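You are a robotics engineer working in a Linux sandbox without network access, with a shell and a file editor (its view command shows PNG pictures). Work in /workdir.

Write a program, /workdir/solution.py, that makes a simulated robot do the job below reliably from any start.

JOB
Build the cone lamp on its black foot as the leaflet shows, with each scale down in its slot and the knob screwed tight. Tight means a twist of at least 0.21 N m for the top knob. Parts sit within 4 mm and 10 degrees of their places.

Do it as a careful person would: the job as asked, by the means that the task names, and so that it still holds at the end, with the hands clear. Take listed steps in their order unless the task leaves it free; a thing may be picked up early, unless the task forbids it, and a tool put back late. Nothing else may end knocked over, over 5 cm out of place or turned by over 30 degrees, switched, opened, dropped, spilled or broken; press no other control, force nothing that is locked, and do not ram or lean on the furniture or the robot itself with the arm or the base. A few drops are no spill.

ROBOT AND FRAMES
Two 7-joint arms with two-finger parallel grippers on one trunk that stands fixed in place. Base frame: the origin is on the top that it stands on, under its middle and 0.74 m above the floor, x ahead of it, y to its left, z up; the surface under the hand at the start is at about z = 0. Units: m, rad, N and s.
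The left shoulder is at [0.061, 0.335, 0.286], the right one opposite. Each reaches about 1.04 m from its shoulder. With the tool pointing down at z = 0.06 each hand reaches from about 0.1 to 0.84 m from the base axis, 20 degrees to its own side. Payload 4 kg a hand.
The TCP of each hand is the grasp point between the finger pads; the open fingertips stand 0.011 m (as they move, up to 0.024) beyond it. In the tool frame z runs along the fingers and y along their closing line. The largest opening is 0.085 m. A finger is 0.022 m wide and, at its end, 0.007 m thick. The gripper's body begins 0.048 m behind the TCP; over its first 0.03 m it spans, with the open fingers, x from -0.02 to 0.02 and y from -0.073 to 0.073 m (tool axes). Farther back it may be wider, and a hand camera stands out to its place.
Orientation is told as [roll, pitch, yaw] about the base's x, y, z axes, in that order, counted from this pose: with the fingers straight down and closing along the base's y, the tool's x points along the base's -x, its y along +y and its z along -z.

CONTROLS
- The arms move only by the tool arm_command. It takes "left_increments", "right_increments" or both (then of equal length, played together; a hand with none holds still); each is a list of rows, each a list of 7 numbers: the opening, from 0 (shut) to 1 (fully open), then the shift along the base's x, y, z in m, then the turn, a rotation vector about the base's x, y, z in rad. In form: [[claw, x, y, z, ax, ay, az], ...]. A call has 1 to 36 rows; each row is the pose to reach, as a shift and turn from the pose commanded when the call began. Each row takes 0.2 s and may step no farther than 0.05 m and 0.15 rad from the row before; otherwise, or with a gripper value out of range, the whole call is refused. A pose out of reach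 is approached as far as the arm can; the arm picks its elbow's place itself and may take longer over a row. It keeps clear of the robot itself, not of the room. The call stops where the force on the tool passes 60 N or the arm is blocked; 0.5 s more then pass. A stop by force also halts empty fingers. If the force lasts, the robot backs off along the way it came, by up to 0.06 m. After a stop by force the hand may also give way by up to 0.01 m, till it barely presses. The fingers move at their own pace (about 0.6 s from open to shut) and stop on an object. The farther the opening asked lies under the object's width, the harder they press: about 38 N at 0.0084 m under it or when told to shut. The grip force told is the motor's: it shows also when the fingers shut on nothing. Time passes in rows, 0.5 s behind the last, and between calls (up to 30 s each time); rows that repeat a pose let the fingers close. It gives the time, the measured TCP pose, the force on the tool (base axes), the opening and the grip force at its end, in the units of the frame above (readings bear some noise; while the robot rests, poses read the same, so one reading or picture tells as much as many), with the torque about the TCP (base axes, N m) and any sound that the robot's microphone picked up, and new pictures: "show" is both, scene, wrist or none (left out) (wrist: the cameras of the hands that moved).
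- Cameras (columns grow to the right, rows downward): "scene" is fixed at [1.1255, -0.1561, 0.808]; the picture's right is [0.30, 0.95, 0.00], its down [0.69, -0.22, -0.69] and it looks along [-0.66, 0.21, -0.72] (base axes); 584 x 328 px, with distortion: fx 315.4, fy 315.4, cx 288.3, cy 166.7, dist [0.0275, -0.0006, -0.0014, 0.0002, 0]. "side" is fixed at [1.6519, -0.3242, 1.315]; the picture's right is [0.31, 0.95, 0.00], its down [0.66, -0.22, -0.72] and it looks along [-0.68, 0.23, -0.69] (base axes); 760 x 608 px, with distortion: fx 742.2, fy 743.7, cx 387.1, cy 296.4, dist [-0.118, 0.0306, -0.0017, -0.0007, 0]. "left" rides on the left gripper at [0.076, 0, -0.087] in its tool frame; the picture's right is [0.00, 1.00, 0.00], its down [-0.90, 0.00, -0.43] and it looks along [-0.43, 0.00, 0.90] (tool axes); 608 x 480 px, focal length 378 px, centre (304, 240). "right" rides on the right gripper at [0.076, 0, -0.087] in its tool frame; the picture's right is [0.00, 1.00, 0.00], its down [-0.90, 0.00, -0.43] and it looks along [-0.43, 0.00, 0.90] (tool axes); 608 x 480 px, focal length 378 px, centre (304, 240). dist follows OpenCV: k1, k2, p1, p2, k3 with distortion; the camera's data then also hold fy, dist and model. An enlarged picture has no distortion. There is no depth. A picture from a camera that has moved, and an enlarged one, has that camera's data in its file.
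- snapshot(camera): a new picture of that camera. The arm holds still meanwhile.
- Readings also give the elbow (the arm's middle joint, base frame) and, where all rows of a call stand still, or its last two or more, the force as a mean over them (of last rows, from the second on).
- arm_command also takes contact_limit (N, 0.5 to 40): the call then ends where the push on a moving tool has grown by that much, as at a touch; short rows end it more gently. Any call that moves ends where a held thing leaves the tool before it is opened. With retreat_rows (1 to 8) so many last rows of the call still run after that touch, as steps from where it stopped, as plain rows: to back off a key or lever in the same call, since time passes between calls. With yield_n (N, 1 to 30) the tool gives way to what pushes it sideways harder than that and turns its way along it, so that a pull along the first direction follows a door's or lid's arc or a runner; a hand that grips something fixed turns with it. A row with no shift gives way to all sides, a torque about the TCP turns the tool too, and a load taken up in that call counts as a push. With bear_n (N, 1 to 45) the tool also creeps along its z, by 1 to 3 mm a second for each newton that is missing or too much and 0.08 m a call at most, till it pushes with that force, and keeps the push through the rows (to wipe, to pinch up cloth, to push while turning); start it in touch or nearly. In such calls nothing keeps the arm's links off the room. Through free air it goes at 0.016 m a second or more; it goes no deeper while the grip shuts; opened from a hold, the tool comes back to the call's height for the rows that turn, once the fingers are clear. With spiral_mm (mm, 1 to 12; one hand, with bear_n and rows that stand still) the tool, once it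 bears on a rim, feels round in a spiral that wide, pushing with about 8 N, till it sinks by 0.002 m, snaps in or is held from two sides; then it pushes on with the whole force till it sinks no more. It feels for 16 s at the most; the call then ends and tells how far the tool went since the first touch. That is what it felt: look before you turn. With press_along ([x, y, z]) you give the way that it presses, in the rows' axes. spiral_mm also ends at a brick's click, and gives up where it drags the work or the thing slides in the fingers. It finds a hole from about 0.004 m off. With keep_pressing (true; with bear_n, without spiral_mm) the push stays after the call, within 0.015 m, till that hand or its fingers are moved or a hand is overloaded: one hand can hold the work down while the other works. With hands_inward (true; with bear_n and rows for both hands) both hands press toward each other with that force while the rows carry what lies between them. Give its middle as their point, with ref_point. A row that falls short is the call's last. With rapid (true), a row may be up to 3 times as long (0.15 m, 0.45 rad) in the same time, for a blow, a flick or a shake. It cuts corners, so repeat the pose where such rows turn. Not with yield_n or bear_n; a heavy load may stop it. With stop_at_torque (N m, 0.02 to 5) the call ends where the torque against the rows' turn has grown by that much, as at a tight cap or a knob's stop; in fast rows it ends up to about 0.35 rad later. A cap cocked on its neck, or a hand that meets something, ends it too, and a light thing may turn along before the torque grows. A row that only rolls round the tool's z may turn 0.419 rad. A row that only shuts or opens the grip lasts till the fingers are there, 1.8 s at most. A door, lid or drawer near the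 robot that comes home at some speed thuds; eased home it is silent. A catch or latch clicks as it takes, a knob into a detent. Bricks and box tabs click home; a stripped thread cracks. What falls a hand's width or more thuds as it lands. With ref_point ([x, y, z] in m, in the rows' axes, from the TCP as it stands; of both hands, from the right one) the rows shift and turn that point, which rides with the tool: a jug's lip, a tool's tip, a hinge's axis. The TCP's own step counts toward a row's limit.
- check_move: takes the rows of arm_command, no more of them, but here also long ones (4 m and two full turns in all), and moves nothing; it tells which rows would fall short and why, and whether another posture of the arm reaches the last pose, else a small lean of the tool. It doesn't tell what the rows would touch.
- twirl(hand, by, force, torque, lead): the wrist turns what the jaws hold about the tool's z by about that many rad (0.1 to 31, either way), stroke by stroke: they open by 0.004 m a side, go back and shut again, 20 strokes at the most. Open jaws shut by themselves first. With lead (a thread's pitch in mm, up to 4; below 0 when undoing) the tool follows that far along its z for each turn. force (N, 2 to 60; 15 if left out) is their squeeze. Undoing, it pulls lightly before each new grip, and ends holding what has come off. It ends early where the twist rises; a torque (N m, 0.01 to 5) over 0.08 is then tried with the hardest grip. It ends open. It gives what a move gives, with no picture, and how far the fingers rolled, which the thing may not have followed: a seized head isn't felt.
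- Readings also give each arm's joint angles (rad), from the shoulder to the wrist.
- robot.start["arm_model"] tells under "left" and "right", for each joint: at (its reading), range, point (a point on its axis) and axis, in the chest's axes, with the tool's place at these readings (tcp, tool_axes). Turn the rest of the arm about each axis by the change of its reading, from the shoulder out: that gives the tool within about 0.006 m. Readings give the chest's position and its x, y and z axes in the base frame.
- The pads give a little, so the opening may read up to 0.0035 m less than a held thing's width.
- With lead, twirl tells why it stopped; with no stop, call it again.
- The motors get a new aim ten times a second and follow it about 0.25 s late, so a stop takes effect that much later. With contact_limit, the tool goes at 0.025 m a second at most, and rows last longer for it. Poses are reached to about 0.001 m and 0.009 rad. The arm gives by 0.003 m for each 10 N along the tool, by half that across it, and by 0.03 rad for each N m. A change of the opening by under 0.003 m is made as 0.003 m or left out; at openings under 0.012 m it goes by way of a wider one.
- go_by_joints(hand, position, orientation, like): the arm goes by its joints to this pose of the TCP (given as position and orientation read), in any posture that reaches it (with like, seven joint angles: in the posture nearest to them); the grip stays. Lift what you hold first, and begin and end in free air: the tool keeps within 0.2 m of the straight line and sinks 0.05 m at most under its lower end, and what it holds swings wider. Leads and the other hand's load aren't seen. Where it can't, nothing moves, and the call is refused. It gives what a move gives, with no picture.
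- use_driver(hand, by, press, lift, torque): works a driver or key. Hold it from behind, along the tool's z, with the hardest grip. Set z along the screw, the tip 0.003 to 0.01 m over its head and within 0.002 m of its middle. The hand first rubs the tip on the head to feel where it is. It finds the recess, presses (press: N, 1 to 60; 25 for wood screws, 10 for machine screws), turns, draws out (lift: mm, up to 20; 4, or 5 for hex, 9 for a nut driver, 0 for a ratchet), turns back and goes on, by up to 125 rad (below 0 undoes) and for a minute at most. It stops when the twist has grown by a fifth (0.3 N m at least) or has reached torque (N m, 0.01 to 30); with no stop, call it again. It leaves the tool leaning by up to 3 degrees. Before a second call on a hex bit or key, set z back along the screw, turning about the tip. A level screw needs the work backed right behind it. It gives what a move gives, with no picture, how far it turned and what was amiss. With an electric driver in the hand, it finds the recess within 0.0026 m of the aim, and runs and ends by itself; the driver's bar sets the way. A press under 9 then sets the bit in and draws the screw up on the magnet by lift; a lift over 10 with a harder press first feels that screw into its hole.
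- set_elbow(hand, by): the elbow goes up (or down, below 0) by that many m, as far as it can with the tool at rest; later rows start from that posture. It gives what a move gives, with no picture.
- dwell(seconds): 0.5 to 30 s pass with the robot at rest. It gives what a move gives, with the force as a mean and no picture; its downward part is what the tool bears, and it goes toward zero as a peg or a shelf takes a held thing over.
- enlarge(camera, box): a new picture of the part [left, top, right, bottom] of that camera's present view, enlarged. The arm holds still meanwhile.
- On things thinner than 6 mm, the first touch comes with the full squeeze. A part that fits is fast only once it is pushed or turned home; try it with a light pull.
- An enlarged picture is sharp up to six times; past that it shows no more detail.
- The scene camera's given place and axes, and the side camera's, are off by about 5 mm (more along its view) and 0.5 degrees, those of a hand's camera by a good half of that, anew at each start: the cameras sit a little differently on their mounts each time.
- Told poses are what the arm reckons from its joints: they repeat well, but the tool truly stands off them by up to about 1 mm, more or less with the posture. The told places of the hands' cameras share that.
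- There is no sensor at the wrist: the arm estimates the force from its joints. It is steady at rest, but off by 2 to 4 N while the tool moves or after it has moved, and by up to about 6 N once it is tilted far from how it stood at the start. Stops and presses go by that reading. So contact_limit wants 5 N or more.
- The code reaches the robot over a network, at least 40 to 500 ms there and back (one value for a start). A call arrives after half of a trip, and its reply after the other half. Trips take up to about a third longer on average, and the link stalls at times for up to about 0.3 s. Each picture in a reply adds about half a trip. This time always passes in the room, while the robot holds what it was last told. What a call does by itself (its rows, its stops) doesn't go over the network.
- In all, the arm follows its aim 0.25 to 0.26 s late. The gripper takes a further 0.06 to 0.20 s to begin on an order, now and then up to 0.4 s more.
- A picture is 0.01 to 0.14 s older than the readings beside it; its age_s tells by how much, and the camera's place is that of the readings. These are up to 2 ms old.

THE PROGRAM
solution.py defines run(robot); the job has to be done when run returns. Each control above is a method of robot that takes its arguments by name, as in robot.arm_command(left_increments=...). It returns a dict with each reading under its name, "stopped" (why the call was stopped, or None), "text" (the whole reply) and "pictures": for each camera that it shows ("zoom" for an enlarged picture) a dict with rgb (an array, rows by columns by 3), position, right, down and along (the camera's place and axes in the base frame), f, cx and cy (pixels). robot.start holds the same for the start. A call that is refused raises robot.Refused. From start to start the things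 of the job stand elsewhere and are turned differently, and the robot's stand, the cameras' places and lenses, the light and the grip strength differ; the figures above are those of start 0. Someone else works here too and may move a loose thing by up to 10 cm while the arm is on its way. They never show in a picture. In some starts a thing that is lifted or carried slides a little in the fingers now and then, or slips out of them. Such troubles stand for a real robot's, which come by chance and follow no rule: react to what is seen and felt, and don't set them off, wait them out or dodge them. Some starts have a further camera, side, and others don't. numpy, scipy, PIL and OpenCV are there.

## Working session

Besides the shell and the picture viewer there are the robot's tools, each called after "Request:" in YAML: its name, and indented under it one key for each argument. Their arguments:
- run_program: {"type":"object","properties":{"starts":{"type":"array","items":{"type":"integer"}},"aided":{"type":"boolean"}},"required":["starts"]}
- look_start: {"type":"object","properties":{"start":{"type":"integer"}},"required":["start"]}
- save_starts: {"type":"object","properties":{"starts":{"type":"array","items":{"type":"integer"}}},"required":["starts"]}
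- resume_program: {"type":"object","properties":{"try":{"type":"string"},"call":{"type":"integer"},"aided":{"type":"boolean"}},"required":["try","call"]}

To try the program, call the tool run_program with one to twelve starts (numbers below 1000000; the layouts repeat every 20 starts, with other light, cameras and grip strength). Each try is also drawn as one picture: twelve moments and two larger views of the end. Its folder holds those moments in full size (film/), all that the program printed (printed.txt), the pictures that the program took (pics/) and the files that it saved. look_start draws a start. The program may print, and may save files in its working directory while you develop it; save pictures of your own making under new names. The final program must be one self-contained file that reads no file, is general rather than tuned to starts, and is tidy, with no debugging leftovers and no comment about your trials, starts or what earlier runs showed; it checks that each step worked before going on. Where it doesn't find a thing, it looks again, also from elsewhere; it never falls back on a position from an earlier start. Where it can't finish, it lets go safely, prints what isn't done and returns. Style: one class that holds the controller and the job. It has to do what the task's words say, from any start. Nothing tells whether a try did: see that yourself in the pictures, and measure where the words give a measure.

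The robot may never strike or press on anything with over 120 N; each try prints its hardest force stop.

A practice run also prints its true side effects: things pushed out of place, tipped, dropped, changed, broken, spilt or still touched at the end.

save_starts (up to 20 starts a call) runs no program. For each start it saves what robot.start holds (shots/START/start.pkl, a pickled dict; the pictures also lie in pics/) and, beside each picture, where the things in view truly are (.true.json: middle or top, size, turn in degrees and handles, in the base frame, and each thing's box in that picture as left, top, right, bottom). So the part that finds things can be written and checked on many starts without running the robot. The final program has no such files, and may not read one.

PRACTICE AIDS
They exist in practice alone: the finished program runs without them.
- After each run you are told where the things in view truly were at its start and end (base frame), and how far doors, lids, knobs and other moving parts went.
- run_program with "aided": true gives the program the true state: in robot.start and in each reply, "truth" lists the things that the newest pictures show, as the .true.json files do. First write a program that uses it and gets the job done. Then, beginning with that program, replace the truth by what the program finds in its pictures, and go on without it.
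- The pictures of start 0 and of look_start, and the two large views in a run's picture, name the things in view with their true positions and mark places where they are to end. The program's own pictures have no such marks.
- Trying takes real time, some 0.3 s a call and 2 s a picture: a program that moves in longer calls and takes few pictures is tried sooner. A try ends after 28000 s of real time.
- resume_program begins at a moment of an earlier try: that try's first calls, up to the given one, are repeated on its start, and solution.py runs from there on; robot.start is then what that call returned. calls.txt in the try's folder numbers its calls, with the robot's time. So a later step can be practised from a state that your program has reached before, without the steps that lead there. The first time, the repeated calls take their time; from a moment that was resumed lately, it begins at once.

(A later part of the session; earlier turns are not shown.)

```bash
cd /workdir && cat src/c_vision.py src/d_arm.py
```

```text
# ---------------------------------------------------------------- pictures

def project(view, points):
    seen = (points - view.T[:3, 3]) @ view.T[:3, :3]
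    return seen[..., :2] / np.maximum(seen[..., 2:], 1e-3) * view.f + view.centre


def onto(view, pixels, height):
    """Where the rays of pixels meet a level plane."""
    rays = np.c_[(pixels - view.centre) / view.f, np.ones(len(pixels))] @ view.T[:3, :3].T
    return view.T[:3, 3] + rays * (height - view.T[2, 3]) / rays[:, 2:]


def inside(view, pixels):
    return ((pixels > 3) & (pixels < np.array(view.rgb.shape[1::-1]) - 4)).all(-1)


def covered(view, points, faces):
    """Which points lie behind one of the triangles."""
    eye = view.T[:3, 3]
    if not len(points):
        return np.zeros(0, bool)
    pixels, corners = project(view, points), project(view, faces)
    corners = faces[((corners.max(1) > pixels.min(0)) & (corners.min(1) < pixels.max(0))).all(1)] - eye
    planes = np.cross(corners[:, [1, 2, 0]], corners[:, [2, 0, 1]])
    volume = (planes[:, 0] * corners[:, 0]).sum(1)
    planes = (planes / np.where(np.abs(volume) < 1e-14, np.inf, volume)[:, None, None]).astype(np.float32)
    rays = (points - eye - 1.5 * MM * unit(points - eye)).astype(np.float32)
    a, b, c = (rays @ planes[:, k].T for k in range(3))
    return ((a > 0) & (b > 0) & (c > 0) & (a + b + c > 1)).any(1)


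def visible(view, shape, T, others=()):
    """The edge samples of a shape that show in a view."""
    edges = shape.edges
    sight = carry(inv(T), view.T[None, :3, 3]) - edges[:, :3]
    edges = edges[(edges[:, 6:9] * sight).sum(1) * (edges[:, 9:12] * sight).sum(1) <= 0]
    edges = evenly(edges[inside(view, project(view, carry(T, edges[:, :3])))], 400)
    faces = np.concatenate([carry(T, shape.faces), view.fingers, *others])
    return edges[~covered(view, carry(T, edges[:, :3]), faces)]


def traced(view, edges, T):
    """The pixels of edge samples and their normals in the picture."""
    local = (inv(view.T) @ T).astype(np.float32)
    seen = carry(local, edges[:, :3].astype(np.float32))
    tangent = edges[:, 3:6].astype(np.float32) @ np.swapaxes(local[..., :3, :3], -1, -2)
    flat = seen[..., :2] / np.maximum(seen[..., 2:], 1e-3)
    along = unit(tangent[..., :2] - flat * tangent[..., 2:])
    return flat * np.float32(view.f) + view.centre.astype(np.float32), along[..., ::-1] * np.float32([-1, 1])


def contrast(change, tone):
    return length(change) * (tone * (change[..., 0] + change[..., 1]) >= 0)


def resolution(view, T):
    """Pixels to the metre at a pose."""
    return view.f / max((T[:3, 3] - view.T[:3, 3]) @ view.T[:3, 2], 0.02)


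def support(view, edges, poses, slack):
    """For many poses, how well the picture has edges within some pixels of the samples."""
    shrink = 2 ** max(0, round(np.log2(max(slack, 1e-3)) * 2) / 2)
    if shrink not in view.slopes:
        small = cv2.resize(view.root, None, fx=1 / shrink, fy=1 / shrink, interpolation=cv2.INTER_AREA)
        small = cv2.GaussianBlur(small, (0, 0), 0.6)
        view.slopes[shrink] = [cv2.Sobel(small, cv2.CV_32F, k, 1 - k) / 4 for k in (1, 0)]
    scores = []
    for chunk in np.array_split(poses, len(poses) // 2000 + 1):
        pixels, normal = traced(view, edges, chunk)
        spots = ((pixels + 0.5) / shrink - 0.5).astype(np.float32)
        gx, gy = (cv2.remap(slope, spots, None, cv2.INTER_LINEAR) for slope in view.slopes[shrink])
        nx, ny = normal[..., :1].astype(np.float32), normal[..., 1:].astype(np.float32)
        gain = contrast(gx * nx + gy * ny, edges[:, 12]) - length(gx * ny - gy * nx)
        scores.append((gain / (np.abs(gain) + 1.0)).mean(1))
    return np.concatenate(scores)


def probe(view, edges, T, reach):
    """Looks across each edge sample for the picture's edge: its pixel, normal and strength."""
    pixels, normal = traced(view, edges, T)
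    steps = np.arange(-int(reach) - 4, int(reach) + 5)
    lines = pixels[:, None] + steps[:, None] * normal[:, None]
    aside = normal[:, None, ::-1] * [1, -1]
    before, at, after = (cv2.remap(view.root, (lines + k * aside).astype(np.float32), None, cv2.INTER_LINEAR,
                                   borderMode=cv2.BORDER_REPLICATE) for k in (-1.5, 0, 1.5))
    profile = (before + at + after) / 3
    strength = contrast(profile[:, 2:] - profile[:, :-2], edges[:, 12:])
    askew = length(after - before)[:, 2:-2]
    peaks = (strength[:, 1:-1] >= strength[:, 2:]) & (strength[:, 1:-1] >= strength[:, :-2])
    clean = np.maximum(strength[:, 1:-1] - 0.8 * askew, 0) * peaks
    likely = np.sqrt(clean) * np.exp(-0.5 * (steps[2:-2] / (0.6 * reach + 0.5)) ** 2)
    best, rows = likely.argmax(1), np.arange(len(edges))
    a, b, c = (strength[rows, best + k] for k in range(3))
    offset = steps[best + 2] + np.clip(0.5 * (a - c) / np.minimum(a - 2 * b + c, -1e-6), -0.5, 0.5)
    return pixels + offset[:, None] * normal, normal, clean[rows, best]


def misfit(view, edges, T, found):
    return ((project(view, carry(T, edges[:, :3])) - found[0]) * found[1]).sum(-1)


def coloured(shape, T, views, others):
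    """Whether the side of a shape that shows is about as red as it should be."""
    redness = []
    for view in views:
        points = carry(T, evenly(shape.cloud, 150))
        points = points[inside(view, project(view, points))]
        points = points[~covered(view, points, np.concatenate([carry(T, shape.faces), view.fingers, *others]))]
        columns, rows = np.round(project(view, points)).astype(int).T
        redness += list(2 * np.log(view.root[rows, columns, 0] / view.root[rows, columns, 1]))
    return bool(redness) and shape.redness[0] < np.percentile(redness, 65) < shape.redness[1]


def refine(shape, T, views, give, slack, others=()):
    """Fits a pose to the edges in the views.

    give tells how far each of the pose's own six coordinates may plausibly change. The result
    holds the pose, the share of the expected edges that are there, and the fit's information.
    """
    steps = pose(*(1e-5 * np.vstack([np.zeros(6), np.eye(6)])).T)
    prior, change, start = np.diag(np.asarray(give, float) ** -2), np.zeros(6), T
    for k, part in enumerate((1, 0.7, 0.45, 0.25, 0, 0)):
        if k % 2 == 0:
            shown = [(view, edges) for view in views for edges in [visible(view, shape, T, others)] if len(edges) > 7]
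        if not shown:
            return Record(T=start, share=0.0, count=0, information=prior)
        reaches = [max(2, part * slack * resolution(view, T)) for view, _ in shown]
        found = [probe(view, edges, T, reach) for (view, edges), reach in zip(shown, reaches)]
        width = np.concatenate([np.full(len(f[2]), reach / 4) for f, reach in zip(found, reaches)])
        strength = np.concatenate([f[2] for f in found])
        for _ in range(4):
            trial = start @ pose(*change) @ steps
            errors = np.hstack([misfit(view, edges, trial, f) for (view, edges), f in zip(shown, found)])
            slope = (errors[1:] - errors[0]) / 1e-5
            weight = strength ** 2 / (strength ** 2 + 0.5) / (width ** 2 + errors[0] ** 2) / 4
            information = (slope * weight) @ slope.T
            change -= np.linalg.solve(information + prior, (slope * weight) @ errors[0] + prior @ change)
        T = start @ pose(*change)
    hits = np.exp(-0.5 * errors[0] ** 2) * np.clip(strength / 0.5 - 0.4, 0, 1)
    share = hits.mean() * (not hasattr(shape, "redness") or coloured(shape, T, views, others))
    return Record(T=T, share=share, count=len(hits), information=information)


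def spots(view, width, height, hue, count):
    """The places, at a height, of the most marked spots of a hue and about that width."""
    sigma = width * view.f / max(view.T[2, 3] - height, 0.05) / 2.8
    shrink = max(1.0, sigma / 4)
    shade = np.log(view.root) @ np.float32(hue)
    shade = cv2.resize(shade, None, fx=1 / shrink, fy=1 / shrink, interpolation=cv2.INTER_AREA)
    inner, outer = (cv2.GaussianBlur(shade, (0, 0), k * sigma / shrink) for k in (0.8, 1.3))
    mark = inner - outer
    rows, columns = np.nonzero((mark == cv2.dilate(mark, np.ones((7, 7)))) & (mark > 0.005))
    pixels = (np.c_[columns, rows][np.argsort(-mark[rows, columns])] + 0.5) * shrink - 0.5
    places = onto(view, pixels, height)
    return places[~covered(view, places, view.fingers)][:count]


def best_poses(shape, T, guesses, view, slack, count, others=(), edges=None):
    """The few guesses, unlike each other, that the picture supports best."""
    edges = visible(view, shape, T, others) if edges is None else edges
    if len(edges) < 8 or not len(guesses):
        return [T]
    for samples, keep in ((31, 1500), (150, 100)):
        if len(guesses) > keep or keep == 100:
            scores = support(view, evenly(edges, samples), guesses, slack * resolution(view, T))
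            guesses = guesses[np.argsort(-scores)[:keep]]
    chosen = []
    while len(guesses) and len(chosen) < count:
        chosen.append(guesses[0])
        gaps = cKDTree(carry(guesses[0], edges[:, :3])).query(carry(guesses, evenly(edges, 20)[:, :3]))[0]
        guesses = guesses[gaps.mean(1) > slack + MM]
    return chosen


def merit(fit):
    return fit.share * fit.count / (fit.count + 25)


def locate(shape, T, views, guesses, give, slack, others=()):
    """The best fit among guesses round a pose."""
    starts = best_poses(shape, T, guesses, views[-1], slack, 3, others)
    return max((refine(shape, start, views, give, 2 * slack, others) for start in starts), key=merit)


def detect(shape, views, level, give, others=()):
    """Searches whole pictures for a shape that rests at a level, and gives the best fit."""
    fits = []
    for rest, mark, width, hue in shape.rests:
        mark = carry(rest, np.array([mark]) * MM)[0]
        lying, upright = pose(*-mark) @ rest, abs(rest[2, 2]) > 0.99
        step = min(7.5 * DEG, 3.5 * MM / norm(carry(lying, shape.edges[:, :3])[:, :2], axis=1).mean())
        turns = np.arange(0, 2 * np.pi / (shape.fold or 2), step) if shape.fold or not upright else np.zeros(1)
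        stray = (1.5 + width / 7) * MM
        shifts = spread(x=(stray, 2.5 * MM) if upright else (0.03, 5 * MM), y=(stray, 2.5 * MM))
        above = Record(T=pose(z=0.45, rx=np.pi), f=300, centre=300, rgb=np.zeros((600, 600)), fingers=NO_FACES)
        edges = visible(above, shape, lying)
        for view in views:
            places = spots(view, width * MM, level + mark[2], hue, 40 if upright else 12)
            guesses = pose(*places.T)[:, None, None] @ pose(rz=turns)[:, None] @ shifts @ lying
            middle = pose(*onto(view, view.centre[None], level + mark[2])[0])
            for T in best_poses(shape, middle, guesses.reshape(-1, 4, 4), view, 2.5 * MM, 3, edges=edges):
                fits.append(refine(shape, T, [view], give, 5 * MM, others))
    fits = [refine(shape, fit.T, views, give, 4 * MM, others) for fit in sorted(fits, key=merit)[-5:]]
    return max(fits, key=merit)


# ---------------------------------------------------------------- the arm, with its elbow up

UPPER_ARM, FOREARM, WRIST = 0.421, 0.3143, 0.3095


def forearm_axes(wrist):
    """The forearm's frame for a wrist given from the shoulder as (azimuth, distance, height)."""
    azimuth, out, up = np.moveaxis(wrist, -1, 0)
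    span = np.hypot(out, up)
    bend = np.arccos(np.clip((span ** 2 + FOREARM ** 2 - UPPER_ARM ** 2) / (2 * span * FOREARM), -1, 1))
    return pose(rz=azimuth) @ pose(ry=np.pi / 2 - np.arctan2(up, out) + bend) @ pose(rz=np.pi)


def posture(shoulder, T):
    """For tool poses: the wrist's azimuth, distance and height, and its three joints' angles."""
    x, y, z = np.moveaxis(T[..., :3, 3] - WRIST * T[..., :3, 2] - shoulder, -1, 0)
    wrist = np.stack([np.arctan2(y, x), np.hypot(x, y), z], -1)
    R = np.swapaxes(forearm_axes(wrist), -1, -2)[..., :3, :3] @ T[..., :3, :3]
    joints = [np.arctan2(-R[..., 1, 2], -R[..., 0, 2]), lean(R), np.arctan2(-R[..., 2, 1], R[..., 2, 0])]
    return np.concatenate([wrist, np.stack(joints, -1)], -1)


def tool_pose(shoulder, six):
    azimuth, out, up, swing, bend, roll = np.moveaxis(six, -1, 0)
    return (pose(*shoulder) @ pose(out * np.cos(azimuth), out * np.sin(azimuth), up) @ forearm_axes(six[..., :3])
            @ pose(rz=swing) @ pose(ry=-bend) @ pose(rz=roll) @ pose(z=WRIST))


def strain(shoulder, T):
    """A cost that grows as poses near the arm's limits, and is infinite beyond them."""
    azimuth, out, up, swing, bend, roll = np.moveaxis(posture(shoulder, T), -1, 0)
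    span, across = np.hypot(out, up), -np.sign(shoulder[1]) * azimuth
    spare = np.array([(0.722 - span) / 0.03, (span - 0.255) / 0.03, (out - 0.13) / 0.05, (1.97 - bend) / 0.3,
                      (bend - 0.2) / 0.3, (2.0 - np.abs(swing)) / 1.0, (3.13 - np.abs(roll)) / 0.7,
                      (1.25 - across) / 0.4, (across + 0.8) / 0.3])
    return np.where((spare < 0).any(0), np.inf, (np.maximum(1 - spare, 0) ** 2).sum(0))


def between(A, B, part):
    """The pose, or the poses, that part of the straight way from A to B."""
    shift, spin = (np.multiply.outer(v, part) for v in (B[:3, 3] - A[:3, 3], twist(inv(A) @ B)[3:]))
    return pose(*shift) @ A @ pose(0, 0, 0, *spin)


def line(A, B, step=0.04, turn=0.12):
    """Poses along the straight way from A to B, without A."""
    change = twist(inv(A) @ B)
    count = int(max(norm(change[:3]) / step, norm(change[3:]) / turn)) + 1
    return between(A, B, np.arange(1, count + 1) / count)


def sweep(shoulder, A, B):
    """Poses from A to B along which the wrist's joints turn evenly and the TCP doesn't sag."""
    parts = np.linspace(0, 1, 200)[:, None]
    six = (1 - parts) * posture(shoulder, A) + parts * posture(shoulder, B)
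    for _ in range(3):
        six[:, 2] += np.maximum((1 - parts[:, 0]) * A[2, 3] + parts[:, 0] * B[2, 3] - tool_pose(shoulder, six)[:, 2, 3], 0)
    poses = tool_pose(shoulder, six)
    steps = twist(inv(poses[:-1]) @ poses[1:])
    rows = np.cumsum(np.maximum(length(steps[:, :3]) / 0.04, length(steps[:, 3:]) / 0.12))
    return poses[np.searchsorted(rows, np.linspace(0, rows[-1], int(rows[-1]) + 2)[1:] - 1e-9) + 1]
```

```bash
cd /workdir && sed -n 1,340p src/e_job.py
```

```text
# ---------------------------------------------------------------- the controller and the job

WIDEST, PLAY, SAFE_HEIGHT = 85 * MM, 11 * MM, 0.25
OVERVIEWS = [(0, 0.33, 0.22, 170), (0, 0.56, 0.05, 140), (1, 0.66, -0.16, -170)]
SECOND_VIEWS = [(1, 0.47, -0.15, -135), (0, 0.42, 0.12, 135), (0, 0.62, 0.2, 180), (1, 0.68, 0.0, -150)]
POST_VIEWS = [(135, -25, 0.52), (50, -25, 0.42), (135, -30, 0.39), (215, -30, 0.39), (270, -15, 0.39)]
MISSES = [(0, 0), (0, 0), (1.3, 0), (-1.3, 0), (0, 1.3), (0, -1.3)]
TOO_COSTLY, TWIST = 40, 0.35
RESTING = (0.01, 0.01, 0.005, 0.07, 0.07, 0.2)


class Lamp:
    """The controller and the job. A step that fails raises RuntimeError."""

    def __init__(self, robot):
        self.robot, self.readings = robot, dict(robot.start)
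        self.hands = [Record(name=name, side=side, shoulder=np.array([0.0605, side * 0.3354, 0.2857]),
                             mount=pose(), opening=WIDEST, load=None, hold=None, grips=None)
                      for name, side in zip(HANDS, (1, -1))]
        for hand in self.hands:
            hand.aim, hand.trust = self.tcp(hand), 1
        self.things, self.kit = [], pose()

    # ------------------------------------------------------------ moving

    def call(self, control, **arguments):
        reply = getattr(self.robot, control)(**arguments)
        self.readings.update(reply)
        for hand in self.hands:
            if hand.load:
                hand.load.T = self.tcp(hand) @ hand.hold
        return reply

    def tcp(self, hand):
        T = pose(*self.readings[f"{hand.name}_position"])
        T[:3, :3] = Rotation.from_euler("xyz", self.readings[f"{hand.name}_orientation"]).as_matrix()
        return T @ tool()

    def width(self, hand):
        return self.readings[f"{hand.name}_opening"]

    def move(self, hand, poses, **options):
        """Plays poses and tells whether they ran to their end.

        Rows count from the commanded pose, which no reading tells: it is tracked here, and drawn
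        toward the readings after moves through free air.
        """
        for chunk in np.array_split(poses, len(poses) // (37 if options else 17) + 1):
            turns = Rotation.from_matrix(chunk[:, :3, :3] @ hand.aim[:3, :3].T).as_rotvec()
            rows = np.c_[np.full(len(chunk), hand.opening / WIDEST), chunk[:, :3, 3] - hand.aim[:3, 3], turns]
            reply = self.call("arm_command", **{f"{hand.name}_increments": rows.tolist()}, **options)
            miss = twist(inv(chunk[-1]) @ self.tcp(hand))
            if reply["stopped"] or "bear_n" in options or norm(miss[:3]) > 8 * MM:
                hand.aim, hand.trust = self.tcp(hand), 1
                return False
            hand.trust = min(hand.trust + (not options), 8)
            hand.aim = chunk[-1] @ pose(*(miss * (not options) / hand.trust))
        return True

    def feel(self, hand, goal, limit=8, step=4 * MM):
        """Goes straight to a pose unless something is touched on the way."""
        start, trust, way = hand.aim, hand.trust, goal[:3, 3] - hand.aim[:3, 3]
        arrived = self.move(hand, line(start, goal, step, 0.03), contact_limit=limit)
        if not arrived and "row's line" in (self.readings["stopped"] or ""):
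            part = (hand.aim[:3, 3] - start[:3, 3]) @ way / max(way @ way, 1e-9)
            hand.aim, hand.trust = between(start, goal, part), trust
        return arrived

    def glide(self, hand, goal):
        """Goes slowly and straight to a pose nearby."""
        if not self.move(hand, line(hand.aim, goal, 0.012, 0.05)):
            raise RuntimeError(f"the {hand.name} hand was stopped on its way")

    def set_fingers(self, hand, opening):
        hand.opening, aim, trust = float(np.clip(opening, 0, WIDEST)), hand.aim, hand.trust
        if self.move(hand, np.array([aim, aim])):
            hand.aim, hand.trust = aim, trust

    def travel(self, hand, goal, opening=None):
        """Goes to a pose through free air: straight if it is near, else over everything."""
        for other in self.hands:
            if other is not hand:
                self.park(other)
        self.go(hand, goal, opening)

    def park(self, hand):
        home = pose(0.42, hand.side * 0.42, 0.4) @ tool(hand.side * 170 * DEG)
        if norm(home[:3, 3] - hand.aim[:3, 3]) > 0.03:
            self.go(hand, home)

    def go(self, hand, goal, opening=None):
        start, tree = hand.aim, self.obstacles(hand.load)
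        opening = hand.opening if opening is None else opening
        balls = [self.balls(hand, width) for width in (hand.opening, opening)]
        direct = np.concatenate([[start], line(start, goal, 0.015, 0.06)])
        efforts = self.effort(hand, direct, np.vstack(balls), tree)
        if len(direct) < 9 and efforts.max() <= min(efforts[[0, -1]].max(), 4) + 0.5:
            legs = [(direct[1:], opening)]
        else:
            first, last = (self.risen(hand, T, b, tree) for T, b in zip((start, goal), balls))
            legs = [(line(start, first, 0.03), hand.opening),
                    (np.concatenate([sweep(hand.shoulder, first, last), line(last, goal, 0.025)]), opening)]
        for poses, hand.opening in legs:
            if not self.move(hand, poses):
                raise RuntimeError(f"the {hand.name} hand was stopped on its way")

    def risen(self, hand, T, balls, tree):
        """The pose over T in which the hand and its load pass over everything."""
        outward = unit(np.r_[T[:2, 3] - hand.shoulder[:2], 0])
        choices = []
        for angle, shift in itertools.product((0, 10, -10, 20, 30, 40), (0, -0.05, 0.05)):
            top = pose(*(T[:3, 3] + shift * outward), *(np.cross(outward, (0, 0, 1)) * angle * DEG))
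            top[:3, :3] = top[:3, :3] @ T[:3, :3]
            top[2, 3] += max(SAFE_HEIGHT - (carry(top, balls[:, :3])[:, 2] - balls[:, 3]).min(), 0)
            efforts = self.effort(hand, line(T, top, 0.015, 0.06), balls, tree)
            choices.append((np.minimum(efforts, 100).sum() / 3 + abs(angle) / 20 + abs(shift) * 10, top))
        return min(choices, key=lambda choice: choice[0])[1]

    # ------------------------------------------------------------ room

    def floor(self, points):
        on_mat = (np.abs(carry(inv(self.kit), points)[..., :2]) < (0.42, 0.172)).all(-1)
        return MAT_TOP * on_mat

    def obstacles(self, without=None, extra=()):
        clouds = [carry(thing.T, thing.shape.cloud) for thing in (*self.things, *extra) if thing is not without]
        return cKDTree(np.concatenate([np.zeros((1, 3)), *clouds]), balanced_tree=False, compact_nodes=False)

    @staticmethod
    def balls(hand, opening):
        if not hand.load:
            return hand_balls(opening)
        points = carry(hand.hold, thinned(hand.load.shape.cloud, 8 * MM))
        return np.vstack([hand_balls(hand.grips.width), np.c_[points, np.tile([0, 6 * MM], (len(points), 1))]])

    def effort(self, hand, tools, balls, tree):
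        """For each tool pose, a cost for straining the arm and for coming close to things."""
        cost = strain(hand.shoulder, tools)
        centres = carry(tools[np.isfinite(cost)], balls[:, :3])
        gaps = centres[..., 2] - self.floor(centres)
        for size in np.unique(balls[:, 3] + balls[:, 4]):
            alike = balls[:, 3] + balls[:, 4] == size
            gaps[:, alike] = np.minimum(gaps[:, alike], tree.query(centres[:, alike], distance_upper_bound=size)[0])
        crowding = np.maximum(1 - (gaps - balls[:, 3]) / balls[:, 4], 0).max(-1, initial=0)
        cost[np.isfinite(cost)] += 5 * crowding ** 2 + 50 * (crowding > 1)
        return cost

    def plans(self, part, goals, rise, grips=None, extra=()):
        """For each goal, the cheapest way to take a part and bring it down there from rise above."""
        grips = grips or part.shape.grips
        grasps, balls = part.T @ grips.tools, hand_balls(grips.width + PLAY)
        everything, others, there = self.obstacles(None, extra), self.obstacles(part, extra), self.obstacles(part)
        lifts = [np.tile([0, 0, 0.045], (len(grasps), 1))]
        if not part.seat:
            lifts.append(-0.075 * unit(grasps[:, :3, 2] * (1, 1, 0)) + (0, 0, 0.012))
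        ways = np.array([[k * lift + (0, 0, up) for k, up in ((0, 0), (0.3, 0), (0.6, 0), (1, 0), (1, 0.03), (1, 0.06))]
                         for lift in lifts])
        load = carry(part.T, thinned(part.shape.cloud, 8 * MM))
        gaps = others.query(load + ways[:, 1:, :, None], distance_upper_bound=5 * MM)[0].min((1, 3))
        scraping = np.where(gaps < 2 * MM, 20, gaps < 5 * MM) * (not part.seat) + np.arange(len(lifts))[:, None]
        best = [Record(cost=np.inf) for _ in goals]
        for hand in self.hands:
            taking = self.effort(hand, pose(*np.moveaxis(ways[:, :4], -1, 0)) @ grasps, balls, everything).max(1)
            taking += scraping + grips.costs + 0.1 * np.abs(posture(hand.shoulder, grasps)[:, 0])
            fit = np.argsort(taking.min(0))[:50]
            tools = pose(z=np.array([0, 0.5, 1]) * rise)[:, None, None] @ goals[:, None] @ grips.tools[fit]
            totals = self.effort(hand, tools, balls, there).max(0) + taking.min(0)[fit]
            totals += 0.1 * np.abs(posture(hand.shoulder, tools[0])[..., 3:] - (0, 1.2, 0)).sum(-1)
            for k, row in enumerate(totals):
                grip = fit[row.argmin()]
                if row.min() < best[k].cost:
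                    best[k] = Record(cost=row.min(), hand=hand, grips=grips, grip=grips.tools[grip], index=k,
                                     lift=lifts[taking[:, grip].argmin()][grip])
        return best

    def plan(self, *arguments, **options):
        return min(self.plans(*arguments, **options), key=lambda plan: plan.cost)

    def free_places(self, part):
        """Upright poses on the mat, well away from everything and from the shade to come."""
        spots = self.kit @ spread(x=(0.22, 0.02), y=(0.12, 0.02))
        crowd = cKDTree(self.obstacles(part, [Record(shape=SHADE, T=self.foot.T)]).data[::3, :2])
        far = np.min([length(spots[:, :2, 3] - hand.shoulder[:2]) for hand in self.hands], 0)
        worth = np.minimum(crowd.query(spots[:, :2, 3])[0], 0.12) - 0.5 * np.maximum(far - 0.58, 0)
        best = spots[np.argsort(-worth)[:3], None] @ pose(z=MAT_TOP, rz=np.arange(12) * 30 * DEG)
        return best.reshape(-1, 4, 4)

    # ------------------------------------------------------------ looking

    def look(self, hand, *things, margin=12 * MM):
        """A picture from a hand's camera: all of it, or enlarged round some things."""
        if things:
            eye = Record(T=self.tcp(hand) @ CAMERA @ hand.mount, f=378.0, centre=np.array([304, 240]))
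            pixels = project(eye, np.concatenate([carry(thing.T, thing.shape.cloud) for thing in things]))
            border = margin * resolution(eye, things[0].T)
            low = np.clip(pixels.min(0) - border, 0, (508, 400))
            high = np.clip(pixels.max(0) + border, low + (100, 80), (608, 480))
            picture = self.call("enlarge", camera=hand.name, box=[int(v) for v in (*low, *high)])["pictures"]["zoom"]
        else:
            picture = self.call("snapshot", camera=hand.name)["pictures"][hand.name]
        told = pose(*picture["position"])
        told[:3, :3] = Rotation.from_matrix(np.c_[picture["right"], picture["down"], picture["along"]]).as_matrix()
        return Record(rgb=picture["rgb"], hand=hand, told=told, T=told @ hand.mount, f=picture["f"], slopes={},
                      centre=np.array([picture["cx"], picture["cy"]]) - 0.5,
                      root=cv2.GaussianBlur(np.sqrt(picture["rgb"].astype(np.float32) + 8), (0, 0), 0.8),
                      fingers=carry(self.tcp(hand), finger_faces(self.width(hand))))

    def station(self, hand, x, y, z, yaw, tilt=-25):
        """Puts a hand's camera at a place; with this tilt it looks straight down."""
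        T = tool(yaw * DEG, tilt * DEG)
        self.travel(hand, pose(*((x, y, z) - (T @ CAMERA)[:3, 3])) @ T, WIDEST)

    def overviews(self, stations):
        views = []
        for index, x, y, yaw in stations:
            self.station(self.hands[index], x, y, 0.52, yaw)
            views.append(self.look(self.hands[index]))
        return views

    def screens(self, *without):
        return [carry(thing.T, thing.shape.faces) for thing in self.things if not any(thing is w for w in without)]

    def add(self, shape, T, seat=None):
        self.things.append(Record(shape=shape, T=T, seat=seat, origin=None))
        return self.things[-1]

    def seated_on(self, base):
        return [thing for thing in self.things if thing.seat is base]

    def shift(self, base, change):
        """Notes that a thing has moved, and all that sits on it."""
        base.T = change @ base.T
        for thing in self.seated_on(base):
            self.shift(thing, change)

    def calibrate(self, hand):
        """Looks down the post from several sides, to find it and how the camera sits on the hand."""
        views = []
        for yaw, tilt, height in POST_VIEWS:
            self.station(hand, *self.foot.T[:2, 3], height, hand.side * yaw, tilt)
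            views.append(self.look(hand, self.foot))
        post, unknowns = self.foot.T, np.zeros(10)
        for reach, turn in ((0.012, 30 * DEG), (0.002, 0)):
            sightings = []
            for view, (shape, height, step) in itertools.product(views, ((FOOT_RIM, 0.0245, 1.5 * MM),
                                                                         (POST_TIP, HEX_TOP, 0.4 * MM))):
                view.T, tip = view.told @ hand.mount, shape is POST_TIP
                guesses = post @ spread(x=(reach, step), y=(reach, step), rz=(turn * tip, 10 * DEG))
                fit = locate(shape, post, [view], guesses, (0.01, 0.01, 0.01, 1e-4, 1e-4, 0.1 if tip else 1e-4), step)
                if fit.share > 0.4:
                    sightings.append(Record(seen=inv(view.T) @ fit.T @ pose(z=height), told=view.told, height=height,
                                            tip=tip, yaw=heading(inv(self.foot.T) @ fit.T)))
            if min(sum(s.tip == tip for s in sightings) for tip in (True, False)) < 3:
                raise RuntimeError("the post doesn't show clearly")
            unknowns[9] = np.angle(sum(np.exp(6j * s.yaw) for s in sightings if s.tip)) / 6
            unknowns = least_squares(self.post_errors, unknowns, x_scale=1e-3, loss="soft_l1", args=(sightings,)).x
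            hand.mount, post = pose(*unknowns[:6]), self.foot.T @ pose(*unknowns[6:9], rz=unknowns[9])
        self.foot.T = pose(*post[:2, 3], rz=heading(post))

    def post_errors(self, unknowns, sightings):
        mount, post = pose(*unknowns[:6]), self.foot.T @ pose(*unknowns[6:9], rz=unknowns[9])
        errors = [*(unknowns[:3] / (4 * MM)), *(unknowns[3:6] / 0.007), unknowns[8] / (0.3 * MM)]
        for s in sightings:
            due = inv(s.told @ mount) @ post @ pose(z=s.height)
            a, b = due[:3, 3], s.seen[:3, 3]
            errors += [*((unit(a) - unit(b)) * norm(a) / (0.2 * MM)),
                       wrap(6 * heading(inv(s.seen) @ due)) / 0.024 if s.tip else (norm(a) - norm(b)) / (0.5 * MM)]
        return errors

    def find(self, shape, views, level, give, without=None):
        """Searches the views for a shape, and new ones from elsewhere if they don't show it."""
        for stations in ([], SECOND_VIEWS[:2], SECOND_VIEWS[2:]):
            views += self.overviews(stations)
            fit = detect(shape, views, level, give, self.screens(without))
            if merit(fit) > 0.4:
                return fit.T
        raise RuntimeError(f"the {shape.name} was not found")

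    def survey(self):
        """Finds the foot, the racks with their scales, and the loose parts."""
        views = self.overviews(OVERVIEWS)
        rim = self.find(FOOT_RIM, views, MAT_TOP, (0.01, 0.01, 1e-3, 1e-4, 1e-4, 1e-4))
        self.foot = self.add(FOOT, pose(*rim[:2, 3]))
        for hand in self.hands[::-1]:
            self.calibrate(hand)
            self.station(hand, *self.foot.T[:2, 3], 0.52, hand.side * 135)
            views.append(self.look(hand))
        for view in views:
            view.T = view.told @ view.hand.mount
        self.racks, self.scales, give = [], [], (0.01, 0.01, 1e-3, 0.003, 0.003, 0.1)
        for shape, kind in zip(RACKS, SCALES):
            T = self.find(shape, views, RACK_TOP, give)
            T = max((refine(shape, T @ pose(y=y), views, give, 4 * MM, self.screens()) for y in (0, -0.1, 0.1)),
                    key=merit).T
            self.racks.append(self.add(shape.board, pose(*T[:2, 3], RACK_TOP, rz=heading(T))))
            self.scales.append([self.add(kind, self.racks[-1].T @ slot, self.racks[-1]) for slot in shape.slots])
        along = unit(self.racks[0].T[:3, 3] - self.racks[1].T[:3, 3])
        self.kit = pose(*(self.racks[0].T[:2, 3] + self.racks[1].T[:2, 3]) / 2, rz=np.arctan2(along[1], along[0]))
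        self.add(LEAFLET, self.kit)
        *self.rings, self.sleeve, self.knob = (self.add(shape, self.find(shape, views, MAT_TOP / 2, RESTING))
                                               for shape in (*RINGS, SLEEVE, KNOB))

    def inspect(self, hand, part):
        """Looks closely at a part, and tells whether it is about where it should be."""
        views, screens = [self.look(hand, part)], self.screens(part)
        if part.seat:
            fit = locate(part.shape, part.T, views, part.T @ spread(x=(4 * MM, MM), y=(4 * MM, MM)),
                         (0.003, 0.003, 0.0007, 0.02, 0.04, 0.03), MM, screens)
        else:
            guesses = spread(x=(6 * MM, 1.5 * MM), y=(6 * MM, 1.5 * MM), z=(6 * MM, 3 * MM)) @ part.T
            fit = locate(part.shape, part.T, views, guesses, RESTING, 1.5 * MM, screens)
        if merit(fit) > 0.35:
            part.T = fit.T
        return merit(fit) > 0.35

    def look_down(self, thing, height):
        """A whole picture from over a thing, taken with a free hand."""
        hand = min(self.hands, key=lambda hand: bool(hand.load) + norm(thing.T[:2, 3] - hand.shoulder[:2]))
        x, y = thing.T[:2, 3] - hand.shoulder[:2]
        spot = hand.shoulder[:2] + unit(np.array([x, y])) * np.clip(np.hypot(x, y), 0.33, 0.65)
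        self.station(hand, *spot, height, np.arctan2(-y, -x) / DEG)
        return self.look(hand)

    def search(self, thing):
        """Finds a thing that is not where it was; what sits on another is found with that one."""
        while thing.seat:
            thing = thing.seat
        if hasattr(thing.shape, "rests"):
            thing.T = self.find(thing.shape, [self.look_down(thing, 0.42)], MAT_TOP / 2, RESTING, thing)
            return
        members = [thing, *self.seated_on(thing)]
        whole = join(*(moved(inv(thing.T) @ member.T, member.shape) for member in members), name=thing.shape.name)
        guesses = thing.T @ spread(x=(0.11, 5 * MM), y=(0.11, 5 * MM), rz=(0.5, 0.05))
        fit = locate(whole, thing.T, [self.look_down(thing, 0.52)], guesses, (0.01, 0.01, 1e-4, 1e-4, 1e-4, 0.05),
                     4 * MM, self.screens(*members))
        if merit(fit) < 0.35:
            raise RuntimeError(f"the {thing.shape.name} was not found")
        self.shift(thing, fit.T @ inv(thing.T))
```

```bash
cd /workdir && sed -n 340,650p src/e_job.py; cat src/z_run.py
```

```text
        self.shift(thing, fit.T @ inv(thing.T))

    def check_lamp(self, hand, *things, turn=0.0):
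        """Finds the lamp's axis by its topmost part, and that part's yaw if it may have turned."""
        top = [self.foot, *self.seated_on(self.foot)][-1]
        view, scales = self.look(hand, top, *things, margin=8 * MM), self.seated_on(top)
        if hasattr(top.shape, "slots"):
            slots = [min(top.shape.slots, key=lambda slot: norm((top.T @ slot - scale.T)[:3, 3])) for scale in scales]
            shape = join(top.shape, *(moved(slot, HEAD) for slot in slots), name=top.shape.name)
        else:
            tip = moved(inv(top.T) @ self.foot.T, POST_TIP)
            shape = join(FOOT_RIM if top is self.foot else top.shape, tip, name=top.shape.name)
        guesses = top.T @ spread(x=(3 * MM, MM), y=(3 * MM, MM), rz=(turn, 0.02))
        fit = locate(shape, top.T, [view], guesses, (0.002, 0.002, 0.0004, 0.002, 0.002, turn / 2 + 0.004), MM,
                     self.screens(top))
        if merit(fit) < 0.25:
            return None
        self.shift(self.foot, pose(*(fit.T - top.T)[:2, 3]))
        self.shift(top, pose(*fit.T[:3, 3], rz=heading(fit.T)) @ inv(top.T) if top.seat else pose())
        return view

    def measure_hold(self, hand, view):
        """Finds how the load sits in the fingers now."""
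        part, tcp = hand.load, self.tcp(hand)
        pads = pose(z=fingertip(hand.grips.width) - 6 * MM)
        shape, T, screens = moved(inv(pads) @ hand.hold, part.shape), tcp @ pads, self.screens(part)
        kept = refine(shape, T, [view], (0.0005, 0.0007, 0.0005, 0.01, 0.02, 0.01), 1.5 * MM, screens)
        guesses = T @ spread(x=(8 * MM, MM), z=(8 * MM, 2 * MM), ry=(0.3, 0.03))
        slid = locate(shape, T, [view], guesses, (0.003, 0.001, 0.003, 0.02, 0.1, 0.02), MM, screens)
        fit = slid if slid.share > kept.share + 0.12 else kept
        if merit(fit) < 0.3:
            raise RuntimeError(f"the {part.shape.name} doesn't show in the fingers")
        hand.hold = inv(tcp) @ fit.T @ inv(pads) @ hand.hold
        part.T = tcp @ hand.hold

    # ------------------------------------------------------------ handling

    def take(self, part, goals, rise, grips=None):
        """Picks a part up in a way that suits one of the goals, and gives that plan."""
        for _ in range(6):
            plan = self.plan(part, goals, rise, grips)
            if plan.cost > TOO_COSTLY:
                raise RuntimeError(f"there is no way to bring the {part.shape.name} to its place")
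            hand, lift, expected = plan.hand, pose(*plan.lift), part.T
            self.travel(hand, lift @ part.T @ plan.grip, plan.grips.width + PLAY)
            if not self.inspect(hand, part):
                self.search(part)
            elif norm(part.T[:3, 3] - expected[:3, 3]) < 8 * MM and lean(inv(expected) @ part.T) < 0.1:
                if self.grasp(hand, part, plan.grips, plan.grip, lift):
                    self.feel(hand, pose(z=12 * MM) @ hand.aim, 30)
                    self.glide(hand, lift @ part.origin.T @ plan.grip)
                    return plan
        raise RuntimeError(f"the {part.shape.name} could not be taken")

    def grasp(self, hand, part, grips, grip, lift):
        """Goes in and shuts the fingers; draws back if the part is not between them."""
        goal = part.T @ grip
        self.glide(hand, lift @ goal)
        self.feel(hand, goal)
        if norm(self.tcp(hand)[:3, 3] - goal[:3, 3]) < 4 * MM:
            self.set_fingers(hand, grips.width - 10 * MM)
            if -4.5 * MM < self.width(hand) - grips.width < 2 * MM:
                hand.load, hand.hold, hand.grips = part, inv(self.tcp(hand)) @ part.T, grips
                part.origin, part.seat = Record(T=part.T, seat=part.seat), None
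                return True
        self.set_fingers(hand, grips.width + PLAY)
        self.glide(hand, lift @ goal)
        return False

    def release(self, hand, seat):
        """Eases off, lets go and draws back."""
        self.feel(hand, pose(z=self.tcp(hand)[2, 3] - hand.aim[2, 3]) @ hand.aim, 30)
        hand.load.seat, hand.load = seat, None
        self.set_fingers(hand, hand.grips.width + PLAY)
        self.feel(hand, pose(z=15 * MM) @ hand.aim, 15)
        self.glide(hand, pose(z=0.035) @ hand.aim)

    def lower(self, hand, goal, entry):
        """Brings the load down through a mouth that it meets at entry above its goal.

        Where it binds, the hand follows the way it is pushed aside. Tells whether it is home.
        """
        final, height = goal @ inv(hand.hold), entry
        self.glide(hand, pose(z=entry + 3 * MM) @ final)
        for depth, step in ((entry - 7 * MM, 1.5 * MM), (3 * MM, 4 * MM), (-2.5 * MM, 1.5 * MM)):
            stalls = 0
            while height > depth + 1.5 * MM:
                self.feel(hand, pose(z=depth) @ final, 9, step)
                before, height = height, hand.load.T[2, 3] - goal[2, 3]
                if height < max(depth, 0.5 * MM) + 1.8 * MM:
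                    break
                stalls += height > before - 0.5 * MM
                if stalls > 2 or height > entry - 0.5 * MM:
                    return False
                final = pose(*(self.tcp(hand) - hand.aim)[:2, 3]) @ final
        return True

    def hover(self, hand, base, place, rise):
        """Holds the load over its place, with both freshly measured, and gives that place's pose."""
        for _ in range(3):
            over = pose(z=rise) @ base.T @ place @ inv(hand.hold)
            if base is self.foot:
                back, side = -unit(over[:3, 0] * (1, 1, 0)), over[:3, 1]
                over = min((pose(*(0.08 * (back + k * side))) @ over for k in (1, -1)),
                           key=lambda T: strain(hand.shoulder, T))
            self.travel(hand, over)
            if base.seat or base is self.foot:
                view = self.check_lamp(hand, hand.load)
            else:
                view = self.look(hand, hand.load)
            if view:
                self.measure_hold(hand, self.look(hand, hand.load) if base is self.foot else view)
                tools = pose(z=np.array([0, rise])) @ base.T @ place @ inv(hand.hold)
                if self.effort(hand, tools, hand_balls(hand.grips.width), self.obstacles(hand.load)).max() > TOO_COSTLY:
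                    raise RuntimeError(f"the {hand.load.shape.name} has slid too far in the fingers")
                self.glide(hand, tools[1])
                return base.T @ place
            self.search(base)
        raise RuntimeError("the lamp doesn't show clearly")

    def put(self, hand, base, place, entry, rise):
        """Fits the load to a place on a thing and lets go; after a miss it looks again and aims aside."""
        part = hand.load
        for aside in MISSES:
            goal = self.hover(hand, base, place, rise)
            if self.lower(hand, pose(*(goal[:3, :2] @ aside * MM)) @ goal, entry):
                self.release(hand, base)
                part.T = pose(z=part.T[2, 3] - goal[2, 3]) @ goal
                return
            self.feel(hand, pose(z=goal[2, 3] + rise - part.T[2, 3]) @ hand.aim, 30)
        raise RuntimeError(f"the {part.shape.name} doesn't go in")

    def set_down(self, hand, goal):
        """Stands the load on the table."""
        self.travel(hand, pose(z=0.03) @ goal @ inv(hand.hold))
        self.measure_hold(hand, self.look(hand, hand.load))
        self.glide(hand, pose(z=0.012) @ goal @ inv(hand.hold))
        self.feel(hand, pose(z=-3 * MM) @ goal @ inv(hand.hold), 7, 1.5 * MM)
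        self.release(hand, None)

    def set_aside(self, part):
        """Stands a part upright on a free piece of the mat; one that is upside down changes hands."""
        places = self.free_places(part)
        if self.plan(part, places, 0.03).cost < TOO_COSTLY or not hasattr(part.shape, "grips_from_below"):
            hand = self.take(part, places, 0.03).hand
        else:
            hand = self.hand_over(part)
        costs = self.effort(hand, places @ inv(hand.hold), hand_balls(hand.grips.width + PLAY), self.obstacles(part))
        self.set_down(hand, places[costs.argmin()])

    def hand_over(self, part):
        """Takes a part from below and passes it to the other hand, which it gives."""
        poses = np.concatenate([pose(0.42, 0, 0.4, rx=side * np.pi / 2) @ pose(rz=np.arange(12) * 30 * DEG)
                                for side in (1, -1)])
        plan = self.take(part, poses, 0, part.shape.grips_from_below)
        giver, taker = sorted(self.hands, key=lambda hand: hand is not plan.hand)
        self.travel(giver, poses[plan.index] @ inv(giver.hold))
        self.measure_hold(giver, self.look(giver, part))
        grips = part.shape.turning_grips
        grasps = part.T @ grips.tools
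        grip = grips.tools[np.argmin(strain(taker.shoulder, grasps) + np.abs(grasps[:, :3, 1] @ giver.aim[:3, 1]))]
        lift = pose(*(-0.05 * (part.T @ grip)[:3, 2]))
        self.go(taker, lift @ part.T @ grip, grips.width + PLAY)
        origin = part.origin
        if not (self.inspect(taker, part) and self.grasp(taker, part, grips, grip, lift)):
            raise RuntimeError(f"the {part.shape.name} could not be handed over")
        giver.load, part.origin = None, origin
        self.set_fingers(giver, giver.grips.width + PLAY)
        self.glide(giver, giver.aim @ pose(z=-0.08))
        return taker

    def recover(self):
        """Empties the hands: what they still hold goes back to where it was taken from."""
        for hand in self.hands:
            if hand.load and self.width(hand) < hand.grips.width - 5 * MM:
                hand.load.T, hand.load = pose(z=MAT_TOP - hand.load.T[2, 3]) @ hand.load.T, None
            if hand.load and hand.load.origin.seat:
                origin = hand.load.origin
                self.put(hand, origin.seat, inv(origin.seat.T) @ origin.T, TAB, 0.02)
            elif hand.load:
                self.set_down(hand, hand.load.origin.T)

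    def attempt(self, step, *arguments):
        """Runs a step, and begins it anew where it went wrong."""
        for tries_left in (3, 2, 1, 0):
            try:
                return step(*arguments)
            except RuntimeError as trouble:
                if not tries_left:
                    raise
                print(f"Trying again: {trouble}.")
                self.recover()

    # ------------------------------------------------------------ the steps of the leaflet

    def make_reachable(self, part, goals, rise):
        if self.plan(part, goals, rise).cost > TOO_COSTLY:
            self.set_aside(part)

    def thread(self, part, height):
        """Puts the sleeve or a ring on the post, down to a height."""
        places = pose(z=height, rz=np.arange(30, 390, 60 if part.shape.fold else 15) * DEG)
        if part.shape is SLEEVE:
            places = np.concatenate([places, places @ pose(z=SLEEVE.height, rx=np.pi)])
        rise = POST_TOP + 0.014 - height
        self.make_reachable(part, self.foot.T @ places, rise)
        plan = self.take(part, self.foot.T @ places, rise)
        self.put(plan.hand, self.foot, places[plan.index], HEX_TOP - height, rise)
        part.T = self.foot.T @ pose(z=height, rz=heading(places[plan.index]))
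        self.things.sort(key=lambda thing: thing is part)
        self.set_fingers(plan.hand, WIDEST)
        if not self.check_lamp(plan.hand, turn=0.1 * bool(part.shape.fold)):
            part.seat = None
            raise RuntimeError(f"the {part.shape.name} doesn't show on the post")

    def clear_round_foot(self, part):
        """Moves a loose part if the scales would bar the way to it."""
        goals = self.foot.T @ pose(z=POST_TOP, rz=np.arange(12) * 30 * DEG)
        if self.plan(part, goals, 0.01, extra=[Record(shape=SHADE, T=self.foot.T)]).cost > 5:
            self.set_aside(part)

    def insert_scale(self, ring, scales):
        """Brings the next scale to a slot of its ring; one that can't go there moves up in its rack first."""
        waiting = [scale for scale in scales if scale.seat is not ring]
        slots = self.vacant(ring)
        costs = np.minimum([[plan.cost for plan in self.plans(scale, ring.T @ slots, 0.02)] for scale in waiting], 100)
        k, slot = min(zip(*linear_sum_assignment(costs)), key=lambda pair: costs[pair])
        scale = waiting[k]
        if costs[k, slot] > TOO_COSTLY:
            return self.move_up(scale, next(r for r in self.racks if r.shape.kind is scale.shape), ring.T @ slots[slot])
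        hand = self.take(scale, ring.T @ slots[[slot]], 0.02).hand
        self.put(hand, ring, slots[slot], TAB, 0.02)
        self.set_fingers(hand, WIDEST)
        view = self.check_lamp(hand, scale, turn=0.08) or self.look(hand, scale)
        fit = refine(scale.shape, ring.T @ slots[slot], [view], (0.001, 0.001, 0.003, 0.03, 0.05, 0.03), 2 * MM,
                     self.screens(scale))
        error = inv(ring.T @ slots[slot]) @ fit.T
        if merit(fit) < 0.3 or norm(error[:3, 3]) > 3 * MM or lean(error) > 6 * DEG:
            raise RuntimeError(f"a {scale.shape.name} doesn't sit in its slot")
        scale.T = fit.T

    def vacant(self, base):
        taken = np.array([scale.T[:3, 3] for scale in self.seated_on(base)]).reshape(-1, 3)
        return np.array([slot for slot in base.shape.slots if (length(taken - (base.T @ slot)[:3, 3]) > 0.01).all()])

    def move_up(self, scale, rack, goal):
        """Puts a scale into a slot of its rack from which it can be brought to its goal."""
        slots = self.vacant(rack)
        onward = [self.plan(Record(shape=scale.shape, T=T, seat=rack), goal[None], 0.02).cost for T in rack.T @ slots]
        slot = slots[np.argmin(np.add(onward, [plan.cost for plan in self.plans(scale, rack.T @ slots, 0.02)]))]
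        self.put(self.take(scale, (rack.T @ slot)[None], 0.02).hand, rack, slot, TAB, 0.02)

    def set_knob(self):
        """Slips the knob over the stud, down to where the thread begins."""
        places, rise = pose(z=THREAD_TOP, rz=np.arange(16) * 22.5 * DEG), POST_TOP + 0.014 - THREAD_TOP
        self.make_reachable(self.knob, self.foot.T @ places, rise)
        plan = self.take(self.knob, self.foot.T @ places, rise)
        hand = plan.hand
        for _ in range(4):
            final = self.hover(hand, self.foot, places[plan.index], rise) @ inv(hand.hold)
            self.glide(hand, pose(z=rise - 0.011) @ final)
            self.feel(hand, pose(z=-2 * MM) @ final, 7, 2 * MM)
            if self.knob.T[2, 3] > THREAD_TOP + 3 * MM:
                self.move(hand, np.array([hand.aim] * 3), bear_n=8, spiral_mm=3, press_along=[0, 0, -1])
            if self.knob.T[2, 3] < THREAD_TOP + 3 * MM:
                return self.release(hand, self.foot)
            self.feel(hand, pose(z=rise) @ final, 30)
        raise RuntimeError("the knob doesn't go over the stud")

    def tighten_knob(self):
        """Turns the knob down until it is seen on its seat and has taken the twist."""
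        grips, tight = KNOB.turning_grips, False
        for _ in range(8):
            self.knob.T = pose(*self.knob.T[:3, 3], rz=heading(self.knob.T))
            plan = self.plan(self.knob, self.knob.T[None], 0.03, grips)
            hand, grip = plan.hand, pose(rz=heading(self.knob.T)) @ plan.grip
            self.travel(hand, pose(z=0.03) @ self.knob.T @ plan.grip, grips.width + PLAY)
            if not self.inspect(hand, self.knob):
                self.search(self.foot)
                continue
            if tight and self.knob.T[2, 3] < HEX_TOP + 2 * MM:
                return
            self.glide(hand, pose(*self.knob.T[:3, 3]) @ grip)
            reply = self.call("twirl", hand=hand.name, by=25, torque=TWIST, lead=1)
            tight = "torque asked for" in (reply["stopped"] or "")
            hand.aim, hand.trust, hand.opening = self.tcp(hand), 1, max(self.width(hand), grips.width + PLAY)
            self.knob.T[2, 3] = max(hand.aim[2, 3] - grip[2, 3], HEX_TOP)
            self.glide(hand, pose(z=0.03) @ hand.aim @ pose(rz=-0.2 * reply[f"{hand.name}_joint angles"][6]))
        raise RuntimeError("the knob is not tight")

    def build(self):
        self.survey()
        self.attempt(self.thread, self.sleeve, FOOT_TOP)
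        height = FOOT_TOP + SLEEVE.height
        for ring, scales in zip(self.rings, self.scales):
            self.attempt(self.thread, ring, height)
            height += ring.shape.height
            if ring is self.rings[0]:
                for part in (*self.rings[1:], self.knob):
                    self.attempt(self.clear_round_foot, part)
            for _ in range(2 * len(scales)):
                if len(self.vacant(ring)):
                    self.attempt(self.insert_scale, ring, scales)
        self.attempt(self.set_knob)
        self.attempt(self.tighten_knob)
        for hand in self.hands:
            self.park(hand)


def run(robot):
    cv2.setNumThreads(1)
    Lamp(robot).build()
```

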